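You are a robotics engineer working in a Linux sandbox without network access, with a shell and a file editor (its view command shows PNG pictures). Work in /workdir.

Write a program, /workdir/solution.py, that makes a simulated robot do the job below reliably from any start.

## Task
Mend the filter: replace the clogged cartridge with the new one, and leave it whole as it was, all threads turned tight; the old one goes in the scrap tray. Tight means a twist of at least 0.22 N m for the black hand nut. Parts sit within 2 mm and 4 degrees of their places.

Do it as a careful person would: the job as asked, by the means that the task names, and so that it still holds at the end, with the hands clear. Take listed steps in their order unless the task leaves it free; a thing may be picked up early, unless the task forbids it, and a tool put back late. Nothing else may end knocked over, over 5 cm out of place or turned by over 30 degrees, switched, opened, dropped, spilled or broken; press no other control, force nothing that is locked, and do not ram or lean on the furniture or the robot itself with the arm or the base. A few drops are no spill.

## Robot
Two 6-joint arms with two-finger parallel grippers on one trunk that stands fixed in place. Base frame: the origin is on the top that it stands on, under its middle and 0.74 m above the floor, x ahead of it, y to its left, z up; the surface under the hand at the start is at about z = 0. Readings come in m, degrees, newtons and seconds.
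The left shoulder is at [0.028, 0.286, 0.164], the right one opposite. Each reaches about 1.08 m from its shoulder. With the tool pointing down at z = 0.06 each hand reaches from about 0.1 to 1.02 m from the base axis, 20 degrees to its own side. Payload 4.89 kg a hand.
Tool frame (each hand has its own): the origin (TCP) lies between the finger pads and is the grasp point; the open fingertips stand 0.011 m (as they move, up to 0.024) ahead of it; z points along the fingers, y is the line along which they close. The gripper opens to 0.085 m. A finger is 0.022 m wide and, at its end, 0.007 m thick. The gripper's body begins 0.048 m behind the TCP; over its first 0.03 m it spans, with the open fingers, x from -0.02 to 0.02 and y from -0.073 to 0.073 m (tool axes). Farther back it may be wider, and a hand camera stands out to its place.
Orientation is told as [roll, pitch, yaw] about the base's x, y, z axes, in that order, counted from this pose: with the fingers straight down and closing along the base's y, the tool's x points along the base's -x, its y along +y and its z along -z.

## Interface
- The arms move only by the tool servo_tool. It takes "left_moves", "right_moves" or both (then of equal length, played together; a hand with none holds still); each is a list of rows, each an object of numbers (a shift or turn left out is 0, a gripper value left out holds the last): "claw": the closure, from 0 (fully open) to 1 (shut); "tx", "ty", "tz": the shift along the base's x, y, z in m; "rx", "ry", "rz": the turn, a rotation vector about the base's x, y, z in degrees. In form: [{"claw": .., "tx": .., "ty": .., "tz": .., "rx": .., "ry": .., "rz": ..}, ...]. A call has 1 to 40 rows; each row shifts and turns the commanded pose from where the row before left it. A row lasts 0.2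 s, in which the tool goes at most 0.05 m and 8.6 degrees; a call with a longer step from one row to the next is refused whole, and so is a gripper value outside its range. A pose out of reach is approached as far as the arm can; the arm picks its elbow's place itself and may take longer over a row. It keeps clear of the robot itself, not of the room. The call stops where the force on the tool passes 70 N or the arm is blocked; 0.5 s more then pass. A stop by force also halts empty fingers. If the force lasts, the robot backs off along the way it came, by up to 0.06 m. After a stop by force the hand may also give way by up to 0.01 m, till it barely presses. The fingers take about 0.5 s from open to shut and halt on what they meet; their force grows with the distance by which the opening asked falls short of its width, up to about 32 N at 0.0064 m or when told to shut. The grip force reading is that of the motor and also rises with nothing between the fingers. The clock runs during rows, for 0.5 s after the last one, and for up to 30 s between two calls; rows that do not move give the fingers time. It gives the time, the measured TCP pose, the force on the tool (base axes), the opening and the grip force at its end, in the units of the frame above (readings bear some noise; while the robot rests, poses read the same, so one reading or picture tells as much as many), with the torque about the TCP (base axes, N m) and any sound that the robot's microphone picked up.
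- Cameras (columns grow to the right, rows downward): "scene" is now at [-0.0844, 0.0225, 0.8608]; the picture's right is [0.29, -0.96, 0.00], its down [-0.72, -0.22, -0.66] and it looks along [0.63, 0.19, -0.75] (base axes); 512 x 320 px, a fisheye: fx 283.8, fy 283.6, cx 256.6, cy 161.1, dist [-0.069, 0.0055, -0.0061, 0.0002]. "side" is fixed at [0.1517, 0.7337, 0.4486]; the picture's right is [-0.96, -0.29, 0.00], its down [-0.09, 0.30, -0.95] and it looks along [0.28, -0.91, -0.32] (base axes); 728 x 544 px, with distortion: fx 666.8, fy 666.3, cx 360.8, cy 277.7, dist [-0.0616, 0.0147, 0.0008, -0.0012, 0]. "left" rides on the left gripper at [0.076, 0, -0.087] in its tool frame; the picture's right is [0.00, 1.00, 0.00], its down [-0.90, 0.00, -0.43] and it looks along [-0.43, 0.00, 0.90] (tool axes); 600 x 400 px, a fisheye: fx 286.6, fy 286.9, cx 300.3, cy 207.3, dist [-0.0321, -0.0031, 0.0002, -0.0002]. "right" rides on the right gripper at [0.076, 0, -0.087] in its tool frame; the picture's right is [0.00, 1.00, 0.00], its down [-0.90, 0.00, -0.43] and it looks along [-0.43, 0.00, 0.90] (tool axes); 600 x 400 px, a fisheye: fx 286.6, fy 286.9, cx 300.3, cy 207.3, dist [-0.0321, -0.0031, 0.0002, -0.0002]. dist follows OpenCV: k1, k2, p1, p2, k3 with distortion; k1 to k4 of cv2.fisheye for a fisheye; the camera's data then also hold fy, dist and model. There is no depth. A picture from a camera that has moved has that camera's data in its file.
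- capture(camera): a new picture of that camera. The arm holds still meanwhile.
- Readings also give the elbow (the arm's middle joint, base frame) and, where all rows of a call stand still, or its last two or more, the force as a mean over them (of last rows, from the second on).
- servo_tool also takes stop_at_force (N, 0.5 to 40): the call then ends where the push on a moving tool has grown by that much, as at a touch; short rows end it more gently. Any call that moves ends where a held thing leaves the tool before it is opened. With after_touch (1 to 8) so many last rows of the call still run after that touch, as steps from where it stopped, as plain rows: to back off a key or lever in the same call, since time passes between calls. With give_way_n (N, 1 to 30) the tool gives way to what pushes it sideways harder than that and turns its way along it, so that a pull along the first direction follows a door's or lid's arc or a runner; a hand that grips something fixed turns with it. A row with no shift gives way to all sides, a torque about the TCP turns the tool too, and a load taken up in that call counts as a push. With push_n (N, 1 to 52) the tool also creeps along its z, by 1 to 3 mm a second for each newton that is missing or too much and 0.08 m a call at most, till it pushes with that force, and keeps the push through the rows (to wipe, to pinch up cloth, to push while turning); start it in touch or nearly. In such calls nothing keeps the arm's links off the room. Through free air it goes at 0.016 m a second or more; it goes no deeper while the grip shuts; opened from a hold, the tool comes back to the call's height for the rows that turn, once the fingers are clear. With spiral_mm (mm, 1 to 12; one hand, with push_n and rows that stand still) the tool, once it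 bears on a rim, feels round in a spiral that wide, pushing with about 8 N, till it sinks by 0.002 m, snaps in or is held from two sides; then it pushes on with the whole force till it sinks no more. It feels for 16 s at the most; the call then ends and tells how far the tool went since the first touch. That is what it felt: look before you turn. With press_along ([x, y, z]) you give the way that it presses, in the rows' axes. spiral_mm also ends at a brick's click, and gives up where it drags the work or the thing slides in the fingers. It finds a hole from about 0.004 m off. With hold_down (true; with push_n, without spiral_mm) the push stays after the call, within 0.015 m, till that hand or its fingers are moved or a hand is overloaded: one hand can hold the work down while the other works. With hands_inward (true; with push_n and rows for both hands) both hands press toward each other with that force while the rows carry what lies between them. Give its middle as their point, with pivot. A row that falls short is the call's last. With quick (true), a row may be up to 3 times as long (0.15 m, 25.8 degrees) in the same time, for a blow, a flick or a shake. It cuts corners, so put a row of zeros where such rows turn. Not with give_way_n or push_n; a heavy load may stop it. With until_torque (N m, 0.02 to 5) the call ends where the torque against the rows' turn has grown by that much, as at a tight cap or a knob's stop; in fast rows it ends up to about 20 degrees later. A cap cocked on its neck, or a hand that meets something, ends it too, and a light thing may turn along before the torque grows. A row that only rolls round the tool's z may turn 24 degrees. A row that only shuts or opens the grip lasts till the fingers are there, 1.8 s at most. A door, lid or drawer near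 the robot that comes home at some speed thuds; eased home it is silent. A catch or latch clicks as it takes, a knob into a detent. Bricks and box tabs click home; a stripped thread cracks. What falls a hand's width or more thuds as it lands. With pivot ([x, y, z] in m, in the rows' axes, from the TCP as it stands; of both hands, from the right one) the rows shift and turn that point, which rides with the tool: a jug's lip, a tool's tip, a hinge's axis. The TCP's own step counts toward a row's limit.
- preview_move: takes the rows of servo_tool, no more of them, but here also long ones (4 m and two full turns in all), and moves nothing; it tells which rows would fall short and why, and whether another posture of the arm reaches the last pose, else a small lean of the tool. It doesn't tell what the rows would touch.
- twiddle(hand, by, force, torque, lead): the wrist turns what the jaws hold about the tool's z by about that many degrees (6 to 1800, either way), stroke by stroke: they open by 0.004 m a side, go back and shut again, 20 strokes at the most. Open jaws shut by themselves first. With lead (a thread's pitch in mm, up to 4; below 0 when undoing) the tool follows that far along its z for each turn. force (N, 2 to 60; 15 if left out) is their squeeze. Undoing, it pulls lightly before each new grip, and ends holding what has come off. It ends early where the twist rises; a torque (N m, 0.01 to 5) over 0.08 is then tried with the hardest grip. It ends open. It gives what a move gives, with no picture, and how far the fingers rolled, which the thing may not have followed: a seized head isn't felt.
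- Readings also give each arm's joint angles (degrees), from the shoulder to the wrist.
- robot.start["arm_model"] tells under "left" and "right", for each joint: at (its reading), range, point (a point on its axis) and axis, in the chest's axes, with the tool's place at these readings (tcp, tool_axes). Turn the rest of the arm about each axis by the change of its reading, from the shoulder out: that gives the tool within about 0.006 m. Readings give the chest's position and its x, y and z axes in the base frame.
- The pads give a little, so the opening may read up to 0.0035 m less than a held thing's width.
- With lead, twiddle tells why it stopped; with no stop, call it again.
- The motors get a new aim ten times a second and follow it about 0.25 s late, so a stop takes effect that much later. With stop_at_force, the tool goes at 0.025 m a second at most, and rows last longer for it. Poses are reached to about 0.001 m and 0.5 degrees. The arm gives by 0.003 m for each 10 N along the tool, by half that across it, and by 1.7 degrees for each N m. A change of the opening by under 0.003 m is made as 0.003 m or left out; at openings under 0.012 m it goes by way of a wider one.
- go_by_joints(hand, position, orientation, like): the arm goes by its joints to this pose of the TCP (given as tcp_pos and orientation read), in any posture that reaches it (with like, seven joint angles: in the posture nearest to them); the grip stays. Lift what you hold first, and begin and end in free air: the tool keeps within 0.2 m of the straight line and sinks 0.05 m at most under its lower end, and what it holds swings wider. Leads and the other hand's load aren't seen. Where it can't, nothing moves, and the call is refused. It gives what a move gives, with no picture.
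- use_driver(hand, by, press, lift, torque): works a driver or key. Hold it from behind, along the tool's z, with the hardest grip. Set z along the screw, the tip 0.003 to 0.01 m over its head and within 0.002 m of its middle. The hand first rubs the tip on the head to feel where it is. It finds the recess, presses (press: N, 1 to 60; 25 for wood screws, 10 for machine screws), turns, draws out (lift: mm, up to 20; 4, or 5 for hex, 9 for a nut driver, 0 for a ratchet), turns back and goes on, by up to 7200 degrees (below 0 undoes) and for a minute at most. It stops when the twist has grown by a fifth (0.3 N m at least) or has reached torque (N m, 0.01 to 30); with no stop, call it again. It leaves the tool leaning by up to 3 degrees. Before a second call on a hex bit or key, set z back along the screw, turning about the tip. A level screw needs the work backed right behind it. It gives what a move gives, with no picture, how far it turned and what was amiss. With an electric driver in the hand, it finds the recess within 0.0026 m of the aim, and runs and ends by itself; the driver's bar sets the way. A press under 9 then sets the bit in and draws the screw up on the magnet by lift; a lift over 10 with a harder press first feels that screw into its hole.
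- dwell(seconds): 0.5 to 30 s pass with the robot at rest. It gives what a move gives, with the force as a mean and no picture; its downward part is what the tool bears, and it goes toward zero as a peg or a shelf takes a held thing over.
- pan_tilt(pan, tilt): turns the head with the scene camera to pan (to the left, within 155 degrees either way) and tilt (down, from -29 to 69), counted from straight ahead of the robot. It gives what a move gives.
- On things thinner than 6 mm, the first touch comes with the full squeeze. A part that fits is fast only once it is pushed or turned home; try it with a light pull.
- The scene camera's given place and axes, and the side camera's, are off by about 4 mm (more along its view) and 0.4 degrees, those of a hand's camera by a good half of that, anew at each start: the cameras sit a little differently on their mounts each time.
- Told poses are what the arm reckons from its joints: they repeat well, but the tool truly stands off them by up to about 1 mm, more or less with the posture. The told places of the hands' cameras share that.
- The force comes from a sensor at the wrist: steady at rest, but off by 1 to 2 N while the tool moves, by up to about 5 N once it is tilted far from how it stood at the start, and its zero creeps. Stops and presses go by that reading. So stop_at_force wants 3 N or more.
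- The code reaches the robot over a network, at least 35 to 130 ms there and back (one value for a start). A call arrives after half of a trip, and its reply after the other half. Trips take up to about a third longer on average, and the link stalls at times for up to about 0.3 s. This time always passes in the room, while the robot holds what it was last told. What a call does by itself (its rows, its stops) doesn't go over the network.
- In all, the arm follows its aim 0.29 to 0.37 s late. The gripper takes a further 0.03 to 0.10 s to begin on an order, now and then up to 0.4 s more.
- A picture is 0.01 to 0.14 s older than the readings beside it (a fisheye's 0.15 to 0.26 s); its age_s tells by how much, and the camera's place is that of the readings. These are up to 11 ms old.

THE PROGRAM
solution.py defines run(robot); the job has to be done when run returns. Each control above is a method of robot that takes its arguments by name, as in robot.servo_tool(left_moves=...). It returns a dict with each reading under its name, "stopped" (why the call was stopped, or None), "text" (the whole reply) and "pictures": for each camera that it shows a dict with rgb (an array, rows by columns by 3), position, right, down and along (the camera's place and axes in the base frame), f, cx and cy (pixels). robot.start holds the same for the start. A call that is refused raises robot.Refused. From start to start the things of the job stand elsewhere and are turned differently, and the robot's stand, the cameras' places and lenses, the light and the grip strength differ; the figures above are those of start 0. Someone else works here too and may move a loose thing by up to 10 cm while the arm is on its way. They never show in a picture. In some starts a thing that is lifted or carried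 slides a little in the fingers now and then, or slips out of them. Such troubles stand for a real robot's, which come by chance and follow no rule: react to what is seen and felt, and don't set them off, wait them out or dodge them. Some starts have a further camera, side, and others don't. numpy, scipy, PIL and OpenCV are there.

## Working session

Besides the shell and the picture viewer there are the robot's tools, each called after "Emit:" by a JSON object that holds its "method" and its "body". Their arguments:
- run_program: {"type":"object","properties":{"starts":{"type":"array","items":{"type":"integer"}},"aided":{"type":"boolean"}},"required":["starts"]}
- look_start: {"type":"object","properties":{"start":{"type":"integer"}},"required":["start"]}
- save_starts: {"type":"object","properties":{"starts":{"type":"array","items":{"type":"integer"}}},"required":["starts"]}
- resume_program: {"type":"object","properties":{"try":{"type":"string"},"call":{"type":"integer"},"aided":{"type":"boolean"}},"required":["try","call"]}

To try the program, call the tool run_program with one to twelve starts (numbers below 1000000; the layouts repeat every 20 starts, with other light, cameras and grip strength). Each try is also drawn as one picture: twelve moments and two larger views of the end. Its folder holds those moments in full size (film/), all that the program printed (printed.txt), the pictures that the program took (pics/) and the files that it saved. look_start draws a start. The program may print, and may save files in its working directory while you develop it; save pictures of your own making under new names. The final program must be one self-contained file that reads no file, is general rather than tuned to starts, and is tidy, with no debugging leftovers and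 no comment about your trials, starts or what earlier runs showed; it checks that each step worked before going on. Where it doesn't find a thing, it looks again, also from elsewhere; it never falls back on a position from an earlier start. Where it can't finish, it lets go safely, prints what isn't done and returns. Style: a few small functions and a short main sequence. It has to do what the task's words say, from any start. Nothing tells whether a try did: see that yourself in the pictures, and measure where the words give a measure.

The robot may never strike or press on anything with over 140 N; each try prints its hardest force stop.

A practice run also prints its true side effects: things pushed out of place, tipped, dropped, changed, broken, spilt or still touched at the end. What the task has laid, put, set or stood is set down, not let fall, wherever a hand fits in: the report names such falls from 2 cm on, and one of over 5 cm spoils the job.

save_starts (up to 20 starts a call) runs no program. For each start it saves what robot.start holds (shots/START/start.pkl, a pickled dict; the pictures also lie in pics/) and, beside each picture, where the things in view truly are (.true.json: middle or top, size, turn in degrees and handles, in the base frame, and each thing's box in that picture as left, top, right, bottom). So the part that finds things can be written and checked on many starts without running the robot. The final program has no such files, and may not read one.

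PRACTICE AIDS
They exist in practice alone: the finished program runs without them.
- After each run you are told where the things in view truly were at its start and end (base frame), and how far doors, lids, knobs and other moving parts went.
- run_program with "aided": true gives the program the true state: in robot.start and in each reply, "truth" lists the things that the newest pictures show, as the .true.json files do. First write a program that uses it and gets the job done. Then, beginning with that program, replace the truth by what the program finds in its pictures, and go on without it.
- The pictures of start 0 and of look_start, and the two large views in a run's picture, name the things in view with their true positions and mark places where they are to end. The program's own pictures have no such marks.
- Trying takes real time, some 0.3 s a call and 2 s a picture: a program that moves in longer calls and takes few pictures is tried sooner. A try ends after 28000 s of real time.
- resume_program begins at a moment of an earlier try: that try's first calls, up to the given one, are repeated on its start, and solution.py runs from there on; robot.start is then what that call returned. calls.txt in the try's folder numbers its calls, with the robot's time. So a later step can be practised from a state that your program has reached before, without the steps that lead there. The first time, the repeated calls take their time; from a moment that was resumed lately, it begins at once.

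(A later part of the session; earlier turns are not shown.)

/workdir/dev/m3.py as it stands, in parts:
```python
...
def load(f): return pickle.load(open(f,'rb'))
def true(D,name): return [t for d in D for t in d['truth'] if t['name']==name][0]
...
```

```bash
cd /workdir && cat dev/hooks.py dev/drop.py dev/lg.sh dev/ed.py dev/off.py; ls runs
```

```text
# ---- dev logging ----
import time, pickle, traceback
np.set_printoptions(suppress=True, precision=1, linewidth=220, floatmode='fixed')
_S = dict(depth=0, clock=0, truth={}, n=0, r={})
def _log(*a):
    if 'f' not in _S: _S['f'] = open('log.txt', 'w')
    print(f"{_S['n']:4d} {_S['clock']:6.1f}", ' ' * _S['depth'], *a, file=_S['f'], flush=True)
_N = {'nut': 'black hand nut', 'bell': 'clear filter bell', 'label': 'water filter head', 'filter head': 'water filter head'}
def _err(part, pose):
    t = _S['truth'].get(_N.get(part.name, part.name))
    if pose is None: return 'None' + (f" true {t['centre']} tilt {t['tilt']}" if t else '')
    s = f"{pose[0] * 1000} ax {np.degrees(pose[1][:2]) if pose[1][2] > .9 else (round(bearing(pose[1])), round(np.degrees(np.arcsin(pose[1][2]))))}"
    return s + (f" ERR {(pose[0] - t['centre']) * 1000} tilt {t['tilt']}" if t else '')
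class _Spy:
    def __init__(s, r): s._r = r; s.start = r.start; s.Refused = r.Refused
    def __getattr__(s, k):
        def f(**kw):
            _S['n'] += 1
            r = getattr(s._r, k)(**kw)
            _S['clock'] = r.get('clock', _S['clock'])
            if k == 'capture':
                _S['truth'] = {t['name']: t for t in r.get('truth') or [] if 'centre' in t}
            if k == 'preview_move' and 'short' in r['text']: _log('preview:', r['text'][r['text'].index('('):][:70])
            if k == 'servo_tool':
                h = 'left' if 'left_moves' in kw else 'right'; rows = kw[h + '_moves']; o = {a: b for a, b in kw.items() if 'moves' not in a}
                ex = ' | '.join(l for l in r['text'].split('\n') if not l.startswith(('left_', 'right_', 'chest', 'head pan', 'clock', 'left joints', 'right joints', 'stops so far')))
                if o or ex or (len(rows[0]) < 6 and rows != [{}]):
                    _log(h[0], len(rows), {a: round(b, 4) for a, b in rows[0].items()} if len(rows[0]) < 6 else '', o or '', 'p', np.array(r[h + '_tcp_pos']) * 1000, r[h + '_orientation'], 'F', r[h + '_contact_force'], 'T', r[h + '_ft_torque'], 'w', r[h + '_width'], ex.replace("; the commanded pose now lies on the row's line, as far along as the tool got", '')[:260])
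            return r
        return f
def _trace(cls, name):
    g = getattr(cls, name)
    def f(self, *a, **k):
        _log('>', name, *[x.name for x in a if isinstance(x, Part)]); _S['depth'] += 1
        try: return g(self, *a, **k)
        except Exception as e:
            if not hasattr(e, 'told'): e.told = 1; _log('!!', repr(e), self.arm.stance * [1e3, 1e3, 1e3, 1, 1, 1], '' if isinstance(e, Trouble) else traceback.format_exc())
            raise
        finally:
            _S['depth'] -= 1
            if name == 'calibrate': _log('mount', self.arm.mount * 1000, 'bias', (self.arm.bias * 1000).round(2).tolist())
    setattr(cls, name, f)
for _n in 'survey over_filter over_part calibrate find_tray change_arms stand_up take_up take_off set_down put_on probe unscrew screw_on tighten remove scrap refit fasten recover prepare'.split():
    if hasattr(Mender, _n): _trace(Mender, _n)
_rm = resting_match
def resting_match(views, part, poses):
    p, q = _rm(views, part, poses); _log('match', part.name, f'{q:.2f}', _err(part, p)); return p, q
_se = search
def search(views, part, places):
    t = time.process_time(); r = _se(views, part, places); _log('search', part.name, len(r), f'{time.process_time() - t:.1f}s'); return r
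_rf = refine
def refine(views, part, pose, *a, **k):
    p, q = _rf(views, part, pose, *a, **k); _S.setdefault('q', []).append(round(float(q), 2))
    if np.ndim(k.get('lean')) == 0: _log('refine', part.name, f'{q:.2f}', _err(part, p))
    return p, q
_ft = fit
def fit(views, part, pose_of, spread, spans):
    x, q = _ft(views, part, pose_of, spread, spans)
    if len(views) > 4: _log('cal share', f'{q:.2f}', _err(part, pose_of(x)))
    return x, q
_ch = Arm.check_hold
def _check(self, *a):
    h = self.hold; _S['q'] = []; r = _ch(self, *a); R = attitude(self.stance)
    _log('hold', self.load.name, _S['q'], h[0] * 1000, np.degrees(h[1][:2]), '->', self.hold[0] * 1000, np.degrees(self.hold[1][:2]), '|', _err(self.load, (self['tcp_pos'] + R.apply(self.hold[0]), R.apply(self.hold[1]))))
    return r
Arm.check_hold = _check
_lk = Arm.look
def _look(self, *a, **k):
    v = _lk(self, *a, **k)
    _S['r'][_S['n']] = dict(cam=self.name, mount=self.mount, stance=self.stance, truth=_S['truth'], load=self.load and self.load.name, hold=self.hold, by=[f.name for f in traceback.extract_stack()[-6:-1]])
    pickle.dump(_S['r'], open('looks.pkl', 'wb')); return v
Arm.look = _look
_run = run
def run(robot):
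    try: _run(_Spy(robot)); _log('END')
    except Exception as e: _log(traceback.format_exc()); print('CRASH', repr(e))
_pa = patch
def patch(views, colour, *a):
    p = _pa(views, colour, *a)
    if len(views) == 1: _log('patch', len(p) * 16e-6 / .0215, cv2.minAreaRect(np.float32(p[:, :2] * 1000))[0] if len(p) else '', _S['truth'].get('scrap tray', {}).get('centre'))
    return p

# ---- practice only: let a carried part fall ----
_D = {}
_send = Arm.send
def _dropping(self, rows, **o):
    if 'rng' not in _D:
        _D['rng'] = np.random.default_rng(int(abs(self.robot.start['left_tcp_pos'][0] * 1e4 + self.robot.start['left_contact_force'][0] * 1e6)) + SEED)
        _D['left'] = {p: _D['rng'].uniform(0.1, 0.6 if p in (NUT, BELL) else 0.36) for p in DROPS}
    part = self.load
    if part in _D['left'] and not o:
        for i, r in enumerate(rows):
            _D['left'][part] -= np.linalg.norm([r.get(k, 0) for k in ('tx', 'ty', 'tz')])
            if _D['left'][part] < 0:
                del _D['left'][part]
                self.load = None
                _send(self, rows[:i + 1]); 
                tilt = _D['rng'].normal(0, 2, 2).clip(-5, 5).tolist()
                if self.stance[2] > 0.19 + part.height * 0.8: _send(self, [{'rx': tilt[0], 'ry': tilt[1]}] * 3)
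                _send(self, [{'claw': 0}]); _send(self, [{}] * 4); _send(self, [{'tz': 0.03}, {'claw': 1}])
                _log('DROP', part.name, self.stance[:3] * 1000); print('DROP', part.name)
                self.load = part
                return _send(self, [{}])
    return _send(self, rows, **o)
Arm.send = _dropping
DROPS = (NUT, BELL, OLD, NEW); SEED = 0
sed -E 's/(left|right) joints allow[^|]*(\| )?//' /workdir/runs/$1/log.txt | grep -vE '^ *[0-9]+ +[0-9.]+ +[lr] [0-9]+ (\{\})? +p .* w [0-9.]+ *$' | grep -v "'claw': 0\|'rz'\|'tz': -\?0.00[14]\|'tz': 0}\| refine " | sed -E "s/\{'stop_at_force': ([0-9]+)\}/saf\1/; s/ +/ /g; s/stopped in row [0-9]+ \([a-z]+ hand\): //; s/the force on the tool changed by as much as was asked/TOUCH/; s/ T \[[^]]*\]//; s/ ax \[-?0.0 -?0.0\]//" | cut -c1-260 | awk '/preview:/{n++; if(n<=1)print; next} {if(n>1)print "   ... " n " previews"; n=0; print}'
def edit(path, *pairs):
    s = open(path).read()
    for a, b in zip(pairs[::2], pairs[1::2]):
        if isinstance(a, tuple):
            i = s.index(a[0]); j = s.index(a[1], i + 1); s = s[:i] + b + s[j:]
        else:
            assert s.count(a) == 1, (s.count(a), a)
            s = s.replace(a, b)
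    open(path, 'w').write(s)
import sys,glob,json,pickle,time; sys.path.insert(0,'/workdir/dev')
exec(open('/workdir/dev/vis.py').read()+open('/workdir/dev/ctl.py').read())
from PIL import Image
np.set_printoptions(suppress=True,precision=1,linewidth=220,floatmode='fixed')
NAMES={'nut':'black hand nut','bell':'clear filter bell','label':'water filter head','filter head':'water filter head'}
def looks(run): return pickle.load(open(f'/workdir/runs/{run}/looks.pkl','rb'))
def view(run,n,rows=None):
    A=looks(run); L=A[n]; f=sorted([f for f in glob.glob(f'/workdir/runs/{run}/pics/*.png') if '/000_' not in f],key=lambda f:int(f.split('/')[-1].split('_')[0]))[list(A).index(n)]
    p=json.load(open(f[:-3]+'json')); p['rgb']=np.array(Image.open(f).convert('RGB')); p['position']=np.array(p['position'])
    return View(p,L['mount'],rows),L
def draw(v,items,box=None,sc=2):
    im=cv2.resize(v.picture['rgb'],None,fx=sc,fy=sc,interpolation=cv2.INTER_CUBIC)
    for part,pose in items:
        for colour,pts,step,seen in outline(part,*pose,v,48):
            for r,c in v.project(pts[seen]).T:
                if abs(r)<1e3 and abs(c)<1e3: cv2.circle(im,(int(round((c+.5)*sc-.5)),int(round((r+.5)*sc-.5))),1,(255,255,0) if colour=='faint' else (255,0,0),-1)
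    if box: im=im[box[1]*sc:box[3]*sc,box[0]*sc:box[2]*sc]
    return im
def sheet(ims,cols,out='/workdir/pics/m.png'):
    h=max(i.shape[0] for i in ims); w=max(i.shape[1] for i in ims)
    M=np.zeros((h*((len(ims)+cols-1)//cols),w*cols,3),np.uint8)
    for k,i in enumerate(ims): M[(k//cols)*h:(k//cols)*h+i.shape[0],(k%cols)*w:(k%cols)*w+i.shape[1]]=i
    Image.fromarray(M).save(out)
def tpose(L,part):
    t=L['truth'][NAMES.get(part.name,part.name)]; a=np.radians(t['yaw'])
    if part in (HEAD,LABEL): return np.r_[t['centre'][:2],.01],np.array([np.sin(a),-np.cos(a),0])
    return np.array(t['centre']),(UP if t['tilt']<45 else np.array([np.sin(a),-np.cos(a),0]))
002_start0
003_start0
004_start18
005_start1
005_start2
005_start7
006_start25
006_start28
006_start30
006_start33
006_start36
006_start44
006_start58
006_start70
007_start25
008_start1
008_start18
008_start25
009_start21
009_start22
009_start24
009_start25
009_start27
009_start28
009_start30
009_start31
009_start33
009_start36
009_start39
009_start52
010_start2
010_start21
010_start24
010_start25
010_start28
010_start30
011_start2
012_start2
013_start2
014_start2
014_start24
014_start25
014_start45
015_start11
015_start13
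015_start14
015_start17
015_start19
015_start3
015_start6
015_start9
```

View /workdir/start0/pics/000_scene.png

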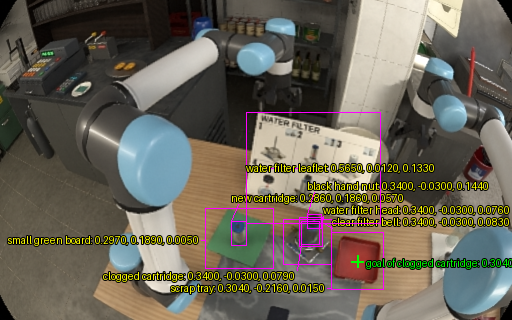

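View /workdir/start0/pics/000_side.png

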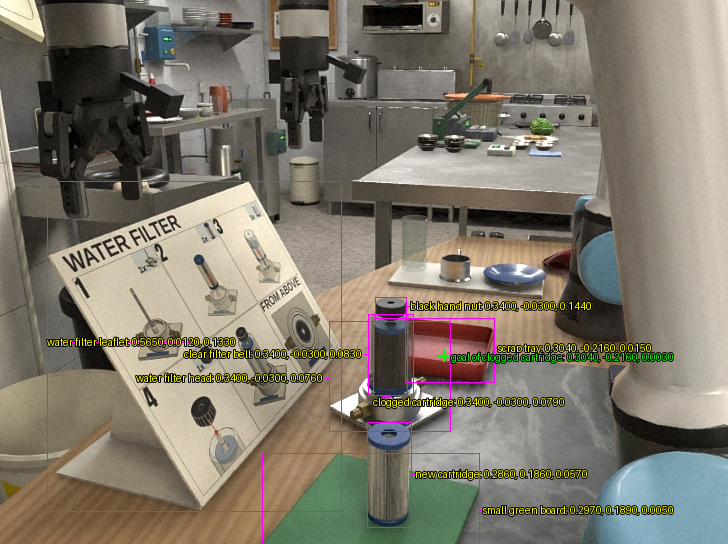

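```bash
cd /workdir && ls runs/015_start11 runs/015_start11/film shots/0 shots/0/pics; python3 -c "
import json
for s in range(20):
    T={}
    import glob
    for f in glob.glob(f'shots/{s}/pics/*.true.json'):
        d=json.load(open(f))
        for t in (d if isinstance(d,list) else d.get('things',d)):
            T[t['name']]=t
    print(s, {k:(v.get('centre') or v.get('top'), v.get('yaw')) for k,v in T.items() if k not in ('black hand nut','clear filter bell','clogged cartridge')})
"; sh dev/lg.sh 010_start21 | head -150
```

```text
runs/015_start11:
calls.txt
film
film.png
log.txt
looks.pkl
pics
printed.txt
solution.py

runs/015_start11/film:
00_0s.png
01_53s.png
02_90s.png
03_146s.png
04_209s.png
05_322s.png
06_451s.png
07_666s.png
08_785s.png
09_970s.png
10_1136s.png
11_1350s.png

shots/0:
pics
start.pkl

shots/0/pics:
000_left.json
000_left.png
000_left.true.json
000_right.json
000_right.png
000_right.true.json
000_scene.json
000_scene.png
000_scene.true.json
000_side.json
000_side.png
000_side.true.json
0 {'water filter head': ([0.34, -0.03, 0.076], -120.0), 'new cartridge': ([0.286, 0.186, 0.057], -109.0), 'scrap tray': ([0.304, -0.216, 0.015], -91.0), 'water filter leaflet': ([0.565, 0.012, 0.133], -92.0), 'small green board': ([0.297, 0.189, 0.005], -97.0)}
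1 {'water filter head': ([0.356, -0.036, 0.076], -138.0), 'new cartridge': ([0.271, 0.211, 0.057], -55.0), 'scrap tray': ([0.312, -0.25, 0.015], -110.0), 'water filter leaflet': ([0.568, 0.058, 0.133], -91.0), 'small green board': ([0.313, 0.219, 0.005], -89.0)}
2 {'water filter head': ([0.236, -0.066, 0.076], -61.0), 'new cartridge': ([0.373, 0.081, 0.057], 47.0), 'scrap tray': ([0.371, -0.302, 0.003], -63.0), 'water filter leaflet': ([0.614, 0.093, 0.133], -94.0), 'tall coffee glass': ([0.485, -0.67, 0.066], -90.0), 'glass holder': ([0.39, -0.647, 0.035], -90.0), 'white serving board': ([0.365, -0.65, 0.005], -90.0), 'small green board': ([0.34, 0.16, 0.005], -90.0)}
3 {'water filter head': ([0.264, 0.037, 0.076], -87.0), 'new cartridge': ([0.32, 0.246, 0.057], -22.0), 'scrap tray': ([0.323, -0.19, 0.015], -84.0), 'water filter leaflet': ([0.552, 0.1, 0.133], -93.0), 'small green board': ([0.289, 0.258, 0.005], -103.0)}
4 {'water filter head': ([0.208, -0.032, 0.076], -111.0), 'new cartridge': ([0.215, 0.195, 0.057], 139.0), 'scrap tray': ([0.286, -0.22, 0.003], -103.0), 'water filter leaflet': ([0.551, 0.04, 0.133], -85.0)}
5 {'water filter head': ([0.332, 0.096, 0.076], -83.0), 'new cartridge': ([0.141, 0.197, 0.021], -12.0), 'scrap tray': ([0.345, -0.083, 0.015], -95.0), 'water filter leaflet': ([0.608, 0.137, 0.133], -92.0), 'small green board': ([0.34, 0.31, 0.005], -90.0)}
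6 {'water filter head': ([0.312, 0.042, 0.076], -126.0), 'new cartridge': ([0.314, 0.24, 0.057], -52.0), 'scrap tray': ([0.351, -0.179, 0.015], -88.0), 'water filter leaflet': ([0.596, 0.123, 0.133], -82.0), 'small green board': ([0.349, 0.256, 0.005], -77.0)}
7 {'water filter head': ([0.404, 0.003, 0.076], -107.0), 'new cartridge': ([0.39, 0.173, 0.057], 77.0), 'scrap tray': ([0.338, -0.225, 0.015], -74.0), 'water filter leaflet': ([0.619, 0.046, 0.133], -88.0), 'small green board': ([0.346, 0.213, 0.005], -97.0)}
8 {'water filter head': ([0.411, 0.025, 0.076], -123.0), 'new cartridge': ([0.248, 0.099, 0.021], -4.0), 'scrap tray': ([0.37, -0.205, 0.015], -107.0), 'water filter leaflet': ([0.618, 0.138, 0.133], -92.0), 'small green board': ([0.337, 0.252, 0.005], -96.0)}
9 {'water filter head': ([0.244, 0.007, 0.076], -104.0), 'new cartridge': ([0.329, 0.186, 0.057], -146.0), 'scrap tray': ([0.312, -0.2, 0.015], -100.0), 'water filter leaflet': ([0.558, 0.093, 0.133], -85.0), 'small green board': ([0.292, 0.229, 0.005], -88.0)}
10 {'water filter head': ([0.395, 0.056, 0.076], -62.0), 'new cartridge': ([0.205, 0.255, 0.02], -91.0), 'scrap tray': ([0.349, -0.196, 0.015], -102.0), 'water filter leaflet': ([0.6, 0.156, 0.133], -88.0), 'small green board': ([0.365, 0.266, 0.005], -90.0)}
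11 {'water filter head': ([0.352, 0.073, 0.076], -73.0), 'new cartridge': ([0.289, 0.292, 0.057], 24.0), 'scrap tray': ([0.327, -0.144, 0.015], -112.0), 'water filter leaflet': ([0.544, 0.189, 0.133], -89.0)}
12 {'water filter head': ([0.35, -0.048, 0.076], -111.0), 'new cartridge': ([0.241, 0.215, 0.057], -167.0), 'scrap tray': ([0.317, -0.247, 0.015], -82.0), 'water filter leaflet': ([0.553, 0.056, 0.133], -86.0), 'small green board': ([0.319, 0.228, 0.005], -104.0), 'tall coffee glass': ([0.435, -0.62, 0.066], -90.0)}
13 {'water filter head': ([0.19, 0.033, 0.076], -96.0), 'new cartridge': ([0.371, 0.191, 0.057], 32.0), 'scrap tray': ([0.333, -0.181, 0.015], -103.0), 'water filter leaflet': ([0.559, 0.087, 0.133], -86.0)}
14 {'water filter head': ([0.339, -0.053, 0.076], -67.0), 'new cartridge': ([0.284, 0.135, 0.057], -38.0), 'scrap tray': ([0.338, -0.28, 0.003], -76.0), 'water filter leaflet': ([0.606, -0.032, 0.133], -91.0), 'small green board': ([0.354, 0.156, 0.005], -89.0), 'tall coffee glass': ([0.485, -0.67, 0.066], -90.0)}
15 {'water filter head': ([0.238, 0.026, 0.076], -106.0), 'new cartridge': ([0.275, 0.244, 0.057], -152.0), 'scrap tray': ([0.349, -0.176, 0.015], -110.0), 'water filter leaflet': ([0.599, 0.094, 0.133], -89.0), 'small green board': ([0.328, 0.253, 0.005], -67.0)}
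16 {'water filter head': ([0.334, 0.105, 0.076], -59.0), 'new cartridge': ([0.329, 0.267, 0.057], 68.0), 'scrap tray': ([0.333, -0.152, 0.015], -102.0), 'water filter leaflet': ([0.555, 0.097, 0.133], -93.0)}
17 {'water filter head': ([0.287, 0.049, 0.076], -64.0), 'new cartridge': ([0.386, 0.204, 0.057], -155.0), 'scrap tray': ([0.343, -0.174, 0.015], -62.0), 'water filter leaflet': ([0.616, 0.132, 0.133], -93.0), 'small green board': ([0.335, 0.243, 0.005], -96.0)}
18 {'water filter head': ([0.144, -0.033, 0.076], -58.0), 'new cartridge': ([0.344, 0.158, 0.057], -109.0), 'scrap tray': ([0.333, -0.239, 0.003], -88.0), 'water filter leaflet': ([0.545, 0.046, 0.133], -90.0), 'small green board': ([0.301, 0.191, 0.005], -106.0)}
19 {'water filter head': ([0.239, 0.051, 0.076], -109.0), 'new cartridge': ([0.397, 0.263, 0.057], -119.0), 'scrap tray': ([0.369, -0.19, 0.015], -83.0), 'water filter leaflet': ([0.61, 0.182, 0.133], -90.0), 'small green board': ([0.385, 0.274, 0.005], -92.0)}
 0 0.0 > prepare
 2 5.7 > change_arms
 3 7.4 > calibrate
 3 7.4 > over_filter
 3 7.4 > survey
 9 17.3 match filter head 0.85 [354.4 -39.2 10.0] ax (131, 0) ERR [ -1.6 -3.2 -66.0] tilt 0
 9 17.3 match filter head 0.63 [291.0 33.6 10.0] ax (-49, 0) ERR [-65.0 69.6 -66.0] tilt 0
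 9 17.3 match filter head 0.41 [341.7 -56.5 10.0] ax (106, 0) ERR [-14.3 -20.5 -66.0] tilt 0
 9 17.3 match filter head 0.49 [ 255.4 -541.4 10.0] ax (-129, 0) ERR [-100.6 -505.4 -66.0] tilt 0
 9 17.3 search filter head 4 2.0s
 12 24.2 match label 0.99 [353.9 -39.1 10.0] ax (131, 0) ERR [ -2.1 -3.1 -66.0] tilt 0
 30 48.6 cal share 0.81 [354.8 -36.5 144.5] ERR [-1.2 -0.5 0.5] tilt 0
 30 48.6 match label 0.96 [354.4 -35.9 10.0] ax (132, 0) ERR [ -1.6 0.1 -66.0] tilt 0
 30 48.6 mount [ 0.8 0.1 -2.3 -1.6 -3.2 -1.4] bias [0.4, -0.51]
 30 48.6 > change_arms
 31 54.6 > calibrate
 31 54.6 > over_filter
 34 61.1 match label 0.92 [353.4 -37.8 10.0] ax (132, 0) ERR [ -2.6 -1.8 -66.0] tilt 0
 37 64.0 match label 0.98 [352.9 -38.3 10.0] ax (131, 0) ERR [ -3.1 -2.3 -66.0] tilt 0
 55 88.8 cal share 0.84 [355.0 -35.1 144.5] ERR [-1.0 0.9 0.5] tilt 0
 55 88.8 match label 0.97 [355.3 -35.5 10.0] ax (132, 0) ERR [ -0.7 0.5 -66.0] tilt 0
 55 88.8 mount [ 0.6 -0.8 -0.5 0.7 -6.0 -2.7] bias [-0.24, 0.42]
 55 88.8 > over_part new cartridge
 55 88.8 > survey
 61 98.9 match new cartridge 0.79 [271.2 210.7 55.0] ERR [ 0.2 -0.3 -2.0] tilt 0
 61 98.9 match new cartridge 0.31 [ 40.0 572.9 51.1] ERR [-231.0 361.9 -5.9] tilt 0
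 61 98.9 match new cartridge 0.30 [ 24.1 567.1 51.3] ERR [-246.9 356.1 -5.7] tilt 0
 61 98.9 match new cartridge 0.23 [ 67.4 -561.1 50.2] ERR [-203.6 -772.1 -6.8] tilt 0
 61 98.9 match new cartridge 0.34 [339.8 -45.5 22.8] ax (128, 0) ERR [ 68.8 -256.5 -34.2] tilt 0
 61 98.9 match new cartridge 0.41 [ 122.3 -601.7 20.4] ax (-1, 0) ERR [-148.7 -812.7 -36.6] tilt 0
 61 98.9 match new cartridge 0.50 [ 27.6 -616.0 24.6] ax (159, 0) ERR [-243.4 -827.0 -32.4] tilt 0
 61 98.9 match new cartridge 0.34 [ 125.8 -577.6 21.8] ax (168, 0) ERR [-145.2 -788.6 -35.2] tilt 0
 61 98.9 search new cartridge 3 3.4s
 65 106.4 match new cartridge 0.77 [271.8 210.8 54.1] ERR [ 0.8 -0.2 -2.9] tilt 0
 65 106.4 > remove nut
 65 106.4 > take_off nut
 65 106.4 > over_filter
 68 111.2 match label 0.97 [354.7 -35.8 10.0] ax (131, 0) ERR [ -1.3 0.2 -66.0] tilt 0
 68 111.2 > unscrew
 70 118.0 l 9 saf6 p [354.3 -34.8 160.0] [-0.1, 0.1, 161.3] F [-0.2, 0.1, 0.9] w 0.0592 
 71 119.1 l 1 {'claw': 1} p [353.9 -35.3 160.4] [0.1, 0.2, 161.3] F [-2.0, -2.9, 3.9] w 0.0381 
 76 132.2 l 1 saf6 p [355.2 -35.7 161.4] [0.0, 0.0, 161.0] F [-0.4, -0.2, 0.7] w 0.0595 
 77 134.0 l 1 {'claw': 1} p [355.2 -35.7 161.6] [0.0, 0.0, 161.0] F [-0.5, 0.2, 0.5] w 0.0368 
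 81 143.3 l 1 saf6 p [354.4 -35.0 162.5] [-0.1, 0.2, 161.2] F [0.1, -0.3, 0.3] w 0.0595 
 82 145.1 l 1 {'claw': 1} p [354.4 -35.3 162.8] [0.0, 0.2, 161.2] F [0.0, 0.1, 0.0] w 0.0378 
 86 154.7 l 1 saf6 p [354.5 -34.9 162.9] [0.2, 0.0, 161.2] F [-0.4, -0.3, 0.5] w 0.0595 
 87 156.5 l 1 {'claw': 1} p [354.7 -34.8 163.5] [0.1, 0.0, 161.2] F [1.1, 3.1, 0.7] w 0.0378 
 91 166.4 l 1 saf6 p [353.7 -35.9 165.2] [-0.1, 0.0, 161.2] F [0.2, -0.3, 0.5] w 0.0592 
 92 168.2 l 1 {'claw': 1} p [354.6 -34.4 165.3] [-0.2, 0.1, 161.2] F [0.8, 2.4, 0.5] w 0.0371 
 96 177.8 l 1 saf6 p [354.3 -34.6 165.2] [0.3, 0.3, 161.3] F [0.0, -0.2, 0.7] w 0.0602 
 97 179.6 l 1 {'claw': 1} p [354.4 -34.6 165.5] [0.2, 0.3, 161.3] F [1.0, 3.3, 1.2] w 0.0381 
 101 188.8 l 1 saf6 p [354.2 -35.6 167.3] [0.0, 0.1, 161.2] F [0.2, -0.1, 0.7] w 0.0595 
 102 190.5 l 1 {'claw': 1} p [354.6 -34.7 167.6] [-0.1, 0.1, 161.2] F [0.6, 2.1, 1.1] w 0.0368 
 106 199.8 l 1 saf6 p [354.7 -35.4 167.6] [0.1, -0.1, 161.3] F [-0.3, -0.2, 1.0] w 0.0602 
 107 200.9 l 1 {'claw': 1} p [354.9 -35.4 167.8] [0.1, 0.0, 161.3] F [-0.1, -0.4, 0.6] w 0.0378 
 110 206.5 l 3 {'tz': 0.003} p [354.7 -35.4 170.9] [0.0, -0.1, 113.2] F [1.7, 2.2, -0.6] w 0.0378 
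 111 207.4 l 1 {'claw': 1} p [354.7 -35.4 170.9] [0.0, -0.1, 113.2] F [2.2, 2.3, -1.0] w 0.0378 
 112 209.2 > set_down nut
 115 218.6 l 29 saf6 p [199.4 19.6 54.8] [0.1, 0.0, 112.9] F [-0.2, -0.6, 0.5] w 0.0378 
 117 219.5 hold nut [0.74, 0.74, 0.47, 0.47, 0.73, 0.54] [ 0.1 0.0 -15.5] [0.1 0.0] -> [ 0.4 0.2 -15.5] [0.1 0.0] | [199.0 19.8 39.4] ax [0.1 0.1] ERR [-1.0 0.8 0.4] tilt 0
 119 223.8 l 14 saf4 p [200.5 19.8 25.9] [0.1, 0.0, 112.9] F [0.0, -0.4, 1.5] w 0.0378 TOUCH
 121 226.3 > stand_up nut
 121 226.3 > over_part nut
 125 229.1 match nut 1.00 [200.2 20.2 11.2] ERR [0.2 0.2 0.2] tilt 0
 125 229.1 > remove bell
 125 229.1 > take_off bell
 125 229.1 > over_filter
 128 236.9 match label 0.96 [354.4 -34.8 10.0] ax (133, 0) ERR [ -0.6 0.2 -66.0] tilt 0
 130 242.6 l 15 saf6 p [354.4 -33.9 125.7] [-0.1, 0.0, -48.3] F [0.0, -0.5, 0.8] w 0.0851 
 131 244.6 l 1 {'claw': 1} p [354.4 -33.9 126.1] [-0.1, -0.1, -48.3] F [-0.2, -0.5, 0.7] w 0.0579 
 132 246.3 > set_down bell
 135 253.9 l 15 saf6 p [200.0 -79.3 123.5] [0.2, 0.2, -78.3] F [-0.1, -0.1, 0.0] w 0.0579 
 137 254.9 hold bell [0.66, 0.66, 0.45, 0.41, 0.48, 0.38] [ 0.2 -0.0 -42.7] [ 0.0 -0.0] -> [ 0.8 -0.6 -42.0] [-0.0 0.0] | [199.7 -80.1 81.2] ax [-0.2 -0.2] ERR [-0.3 -0.1 1.2] tilt 0
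 139 259.7 l 15 saf4 p [200.0 -79.8 94.3] [-0.1, -0.2, -78.3] F [0.5, -0.3, 1.2] w 0.0579 TOUCH
 141 262.0 > stand_up bell
 141 262.0 > over_part bell
 145 264.8 match bell 0.73 [199.5 -80.4 51.6] ERR [-0.5 0.6 0.6] tilt 0
 145 264.8 > scrap clogged cartridge
 145 264.8 > take_off clogged cartridge
 145 264.8 > over_filter
 148 269.2 match label 0.98 [354.3 -35.0 10.0] ax (132, 0) ERR [ -0.7 -0.0 -66.0] tilt 0
 150 275.1 l 16 saf6 p [354.5 -34.6 121.5] [-0.1, 0.0, -47.5] F [-0.3, -0.4, 0.6] w 0.0851 
 151 277.1 l 1 {'claw': 1} p [354.4 -34.7 121.6] [0.2, 0.2, -47.5] F [0.1, 0.2, 1.2] w 0.0419 
 152 279.1 > find_tray
 156 284.2 patch 1.172093023255814 (317.3284606933594, -250.8466796875) [0.312, -0.25, 0.015]
 156 284.2 > set_down clogged cartridge
 159 291.0 l 16 saf6 p [ 318.1 -250.9 122.3] [0.1, 0.1, 0.0] F [-0.3, -0.4, 0.3] w 0.0419 
 161 291.9 hold clogged cartridge [0.73, 0.74, 0.75, 0.56, 0.57, 0.49] [ -0.3 -0.0 -42.5] [ 0.0 -0.0] -> [ 0.6 1.0 -43.8] [-0.1 -0.0] | [ 318.7 -249.9 78.6] ax [ 0.0 -0.1] ERR [-0.3 1.1 -1.4] tilt 0
 163 296.6 l 15 saf4 p [ 316.9 -251.4 93.7] [0.1, 0.1, 0.0] F [-0.2, 0.1, 1.1] w 0.0419 TOUCH
 165 299.1 > over_part clogged cartridge
 169 301.9 match clogged cartridge 0.85 [ 316.9 -250.5 50.7] ERR [-0.1 0.5 -0.3] tilt 0
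 169 301.9 > find_tray
 173 306.2 patch 1.1207441860465117 (312.4000244140625, -248.80003356933594) [0.312, -0.25, 0.015]
 173 306.2 > refit new cartridge
 173 306.2 > stand_up new cartridge
 173 306.2 > over_part new cartridge
 177 312.6 match new cartridge 0.79 [271.5 211.1 54.3] ERR [ 0.5 0.1 -2.7] tilt 0
 177 312.6 > take_up new cartridge
 178 319.8 l 31 saf6 p [272.4 211.0 96.4] [0.1, 0.1, 0.0] F [0.2, -0.1, 0.5] w 0.0851 
 180 320.7 match new cartridge 0.79 [271.3 211.6 55.6] ERR [ 0.3 0.6 -1.4] tilt 0
 181 323.0 l 1 {'claw': 1} p [272.3 211.0 96.6] [0.1, 0.1, 0.0] F [0.2, -0.2, 0.7] w 0.0416 
 181 323.0 > put_on new cartridge
 181 323.0 > over_filter
 184 328.3 match label 0.94 [354.6 -34.3 10.0] ax (133, 0) ERR [ -0.4 0.7 -66.0] tilt 0
 186 329.5 hold new cartridge [0.77, 0.79, 0.79, 0.51, 0.49, 0.56] [ -1.1 0.0 -40.9] [-0.1 0.0] -> [ -1.2 0.1 -40.9] [-0.1 -0.0] | [353.8 -33.7 221.6] ax [-0.1 0.1] ERR [-0.2 0.3 -1.4] tilt 0
 189 340.6 l 40 saf4 p [354.8 -35.0 155.4] [0.0, 0.0, -47.7] F [0.2, -0.3, 0.1] w 0.0416 
 190 344.6 l 17 saf4 p [355.2 -35.3 118.6] [0.0, 0.0, -47.7] F [0.3, -0.4, 0.7] w 0.0416 TOUCH
 192 347.1 > check_seated new cartridge
 195 352.5 l 12 saf4 p [354.9 -33.8 149.9] [0.0, 0.0, -47.7] F [-0.2, -0.3, 1.7] w 0.0259 TOUCH
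 197 355.2 > refit bell
 197 355.2 > stand_up bell
 197 355.2 > over_part bell
 201 359.4 match bell 0.69 [199.6 -80.9 51.0] ERR [-0.4 0.1 0.0] tilt 0
 201 359.4 > take_up bell
 202 366.7 l 31 saf6 p [199.9 -81.3 93.8] [0.1, 0.2, -77.4] F [0.0, -0.6, 0.5] w 0.0851 
 204 367.7 match bell 0.71 [199.7 -80.4 51.5] ERR [-0.3 0.6 0.5] tilt 0
 205 369.8 l 1 {'claw': 1} p [199.9 -81.3 94.2] [0.0, 0.0, -77.5] F [0.1, -0.5, 1.0] w 0.0579 
 205 369.8 > put_on bell
 205 369.8 > over_filter
 208 374.5 match label 0.98 [354.6 -34.5 10.0] ax (133, 0) ERR [ -0.4 0.5 -66.0] tilt 0
 210 375.7 hold bell [0.65, 0.63, 0.47, 0.38, 0.34, 0.37] [ -0.8 -0.0 -42.5] [-0.2 0.0] -> [ -1.1 0.3 -42.0] [-0.2 -0.0] | [354.1 -33.1 224.4] ax [-0.3 0.2] ERR [ 0.1 -0.1 1.4] tilt 0
 213 386.7 l 40 saf4 p [354.8 -35.2 160.9] [0.4, 0.0, -46.6] F [-0.2, -0.5, -0.4] w 0.0579 
 214 390.6 l 17 saf4 p [354.9 -34.9 126.3] [0.4, 0.0, -46.6] F [-0.1, -0.1, 1.5] w 0.0579 TOUCH
 216 393.0 > check_seated bell
 219 398.4 l 12 saf4 p [353.9 -34.4 158.0] [-0.1, -0.1, -46.6] F [0.3, -0.4, 1.5] w 0.0253 TOUCH
 221 400.7 > fasten nut
 221 400.7 > stand_up nut
 221 400.7 > over_part nut
 224 405.7 l 7 saf6 p [200.0 20.3 166.5] [-0.2, 0.0, -46.6] F [-0.1, -0.3, 0.8] w 0.0851 
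 226 406.6 match nut 1.00 [199.8 19.9 10.8] ERR [-0.2 -0.1 -0.2] tilt 0
 226 406.6 > take_up nut
 227 413.8 l 31 saf6 p [199.8 19.8 26.2] [0.4, -0.2, -46.6] F [-0.4, -0.4, 0.4] w 0.0851 
 229 414.7 match nut 0.95 [199.7 20.9 10.6] ERR [-0.3 0.9 -0.4] tilt 0
 230 417.2 l 1 {'claw': 1} p [199.8 19.7 26.3] [0.4, -0.2, -46.6] F [-0.7, -0.5, 0.4] w 0.0378 
 230 417.2 > put_on nut
 230 417.2 > over_filter
 233 421.9 match label 0.99 [354.6 -35.0 10.0] ax (133, 0) ERR [ -0.4 -0.0 -66.0] tilt 0
 235 423.1 hold nut [0.81, 0.81, 0.37, 0.81, 0.29, 0.42] [ -1.1 0.0 -15.7] [0.2 0.0] -> [ -0.9 0.1 -15.7] [0.2 0.0] | [354.0 -33.3 182.8] ax [ 0.3 -0.0] ERR [-1.0 0.7 -0.2] tilt 1
 238 428.6 l 14 saf4 p [354.7 -34.8 167.8] [0.5, -0.2, -47.0] F [-0.4, 0.2, 0.8] w 0.0378 TOUCH
 240 431.1 > screw_on
 240 431.1 > over_filter
 243 433.8 match label 0.98 [354.2 -34.7 10.0] ax (133, 0) ERR [ -0.8 0.3 -66.0] tilt 0
 245 440.1 l 7 saf6 p [354.4 -33.9 168.1] [-0.1, 0.1, 113.3] F [-0.2, -0.3, 0.5] w 0.0602 
 246 441.9 l 1 {'claw': 1} p [354.4 -33.7 168.3] [-0.1, 0.2, 113.3] F [-0.4, -0.2, 0.4] w 0.0378 
 250 456.4 l 1 saf6 p [353.7 -35.0 166.3] [0.1, -0.1, 113.3] F [-0.2, -0.6, 0.6] w 0.0592 
 251 458.2 l 1 {'claw': 1} p [354.8 -34.6 166.9] [-0.1, 0.2, 113.3] F [3.4, 1.5, 2.6] w 0.0371 
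 255 473.0 l 1 saf6 p [353.9 -34.4 165.3] [0.1, 0.0, 113.2] F [-0.2, -0.7, 0.8] w 0.0602 
 256 474.8 l 1 {'claw': 1} p [354.5 -34.2 165.7] [-0.1, 0.1, 113.2] F [4.2, 0.8, 0.5] w 0.0381 
 260 489.5 l 1 saf6 p [353.1 -34.3 164.1] [-0.1, 0.0, 113.1] F [-0.5, -0.9, 0.9] w 0.0595 
 261 491.3 l 1 {'claw': 1} p [354.6 -33.8 164.7] [-0.3, 0.0, 113.2] F [4.0, 2.1, 2.4] w 0.0368 
```

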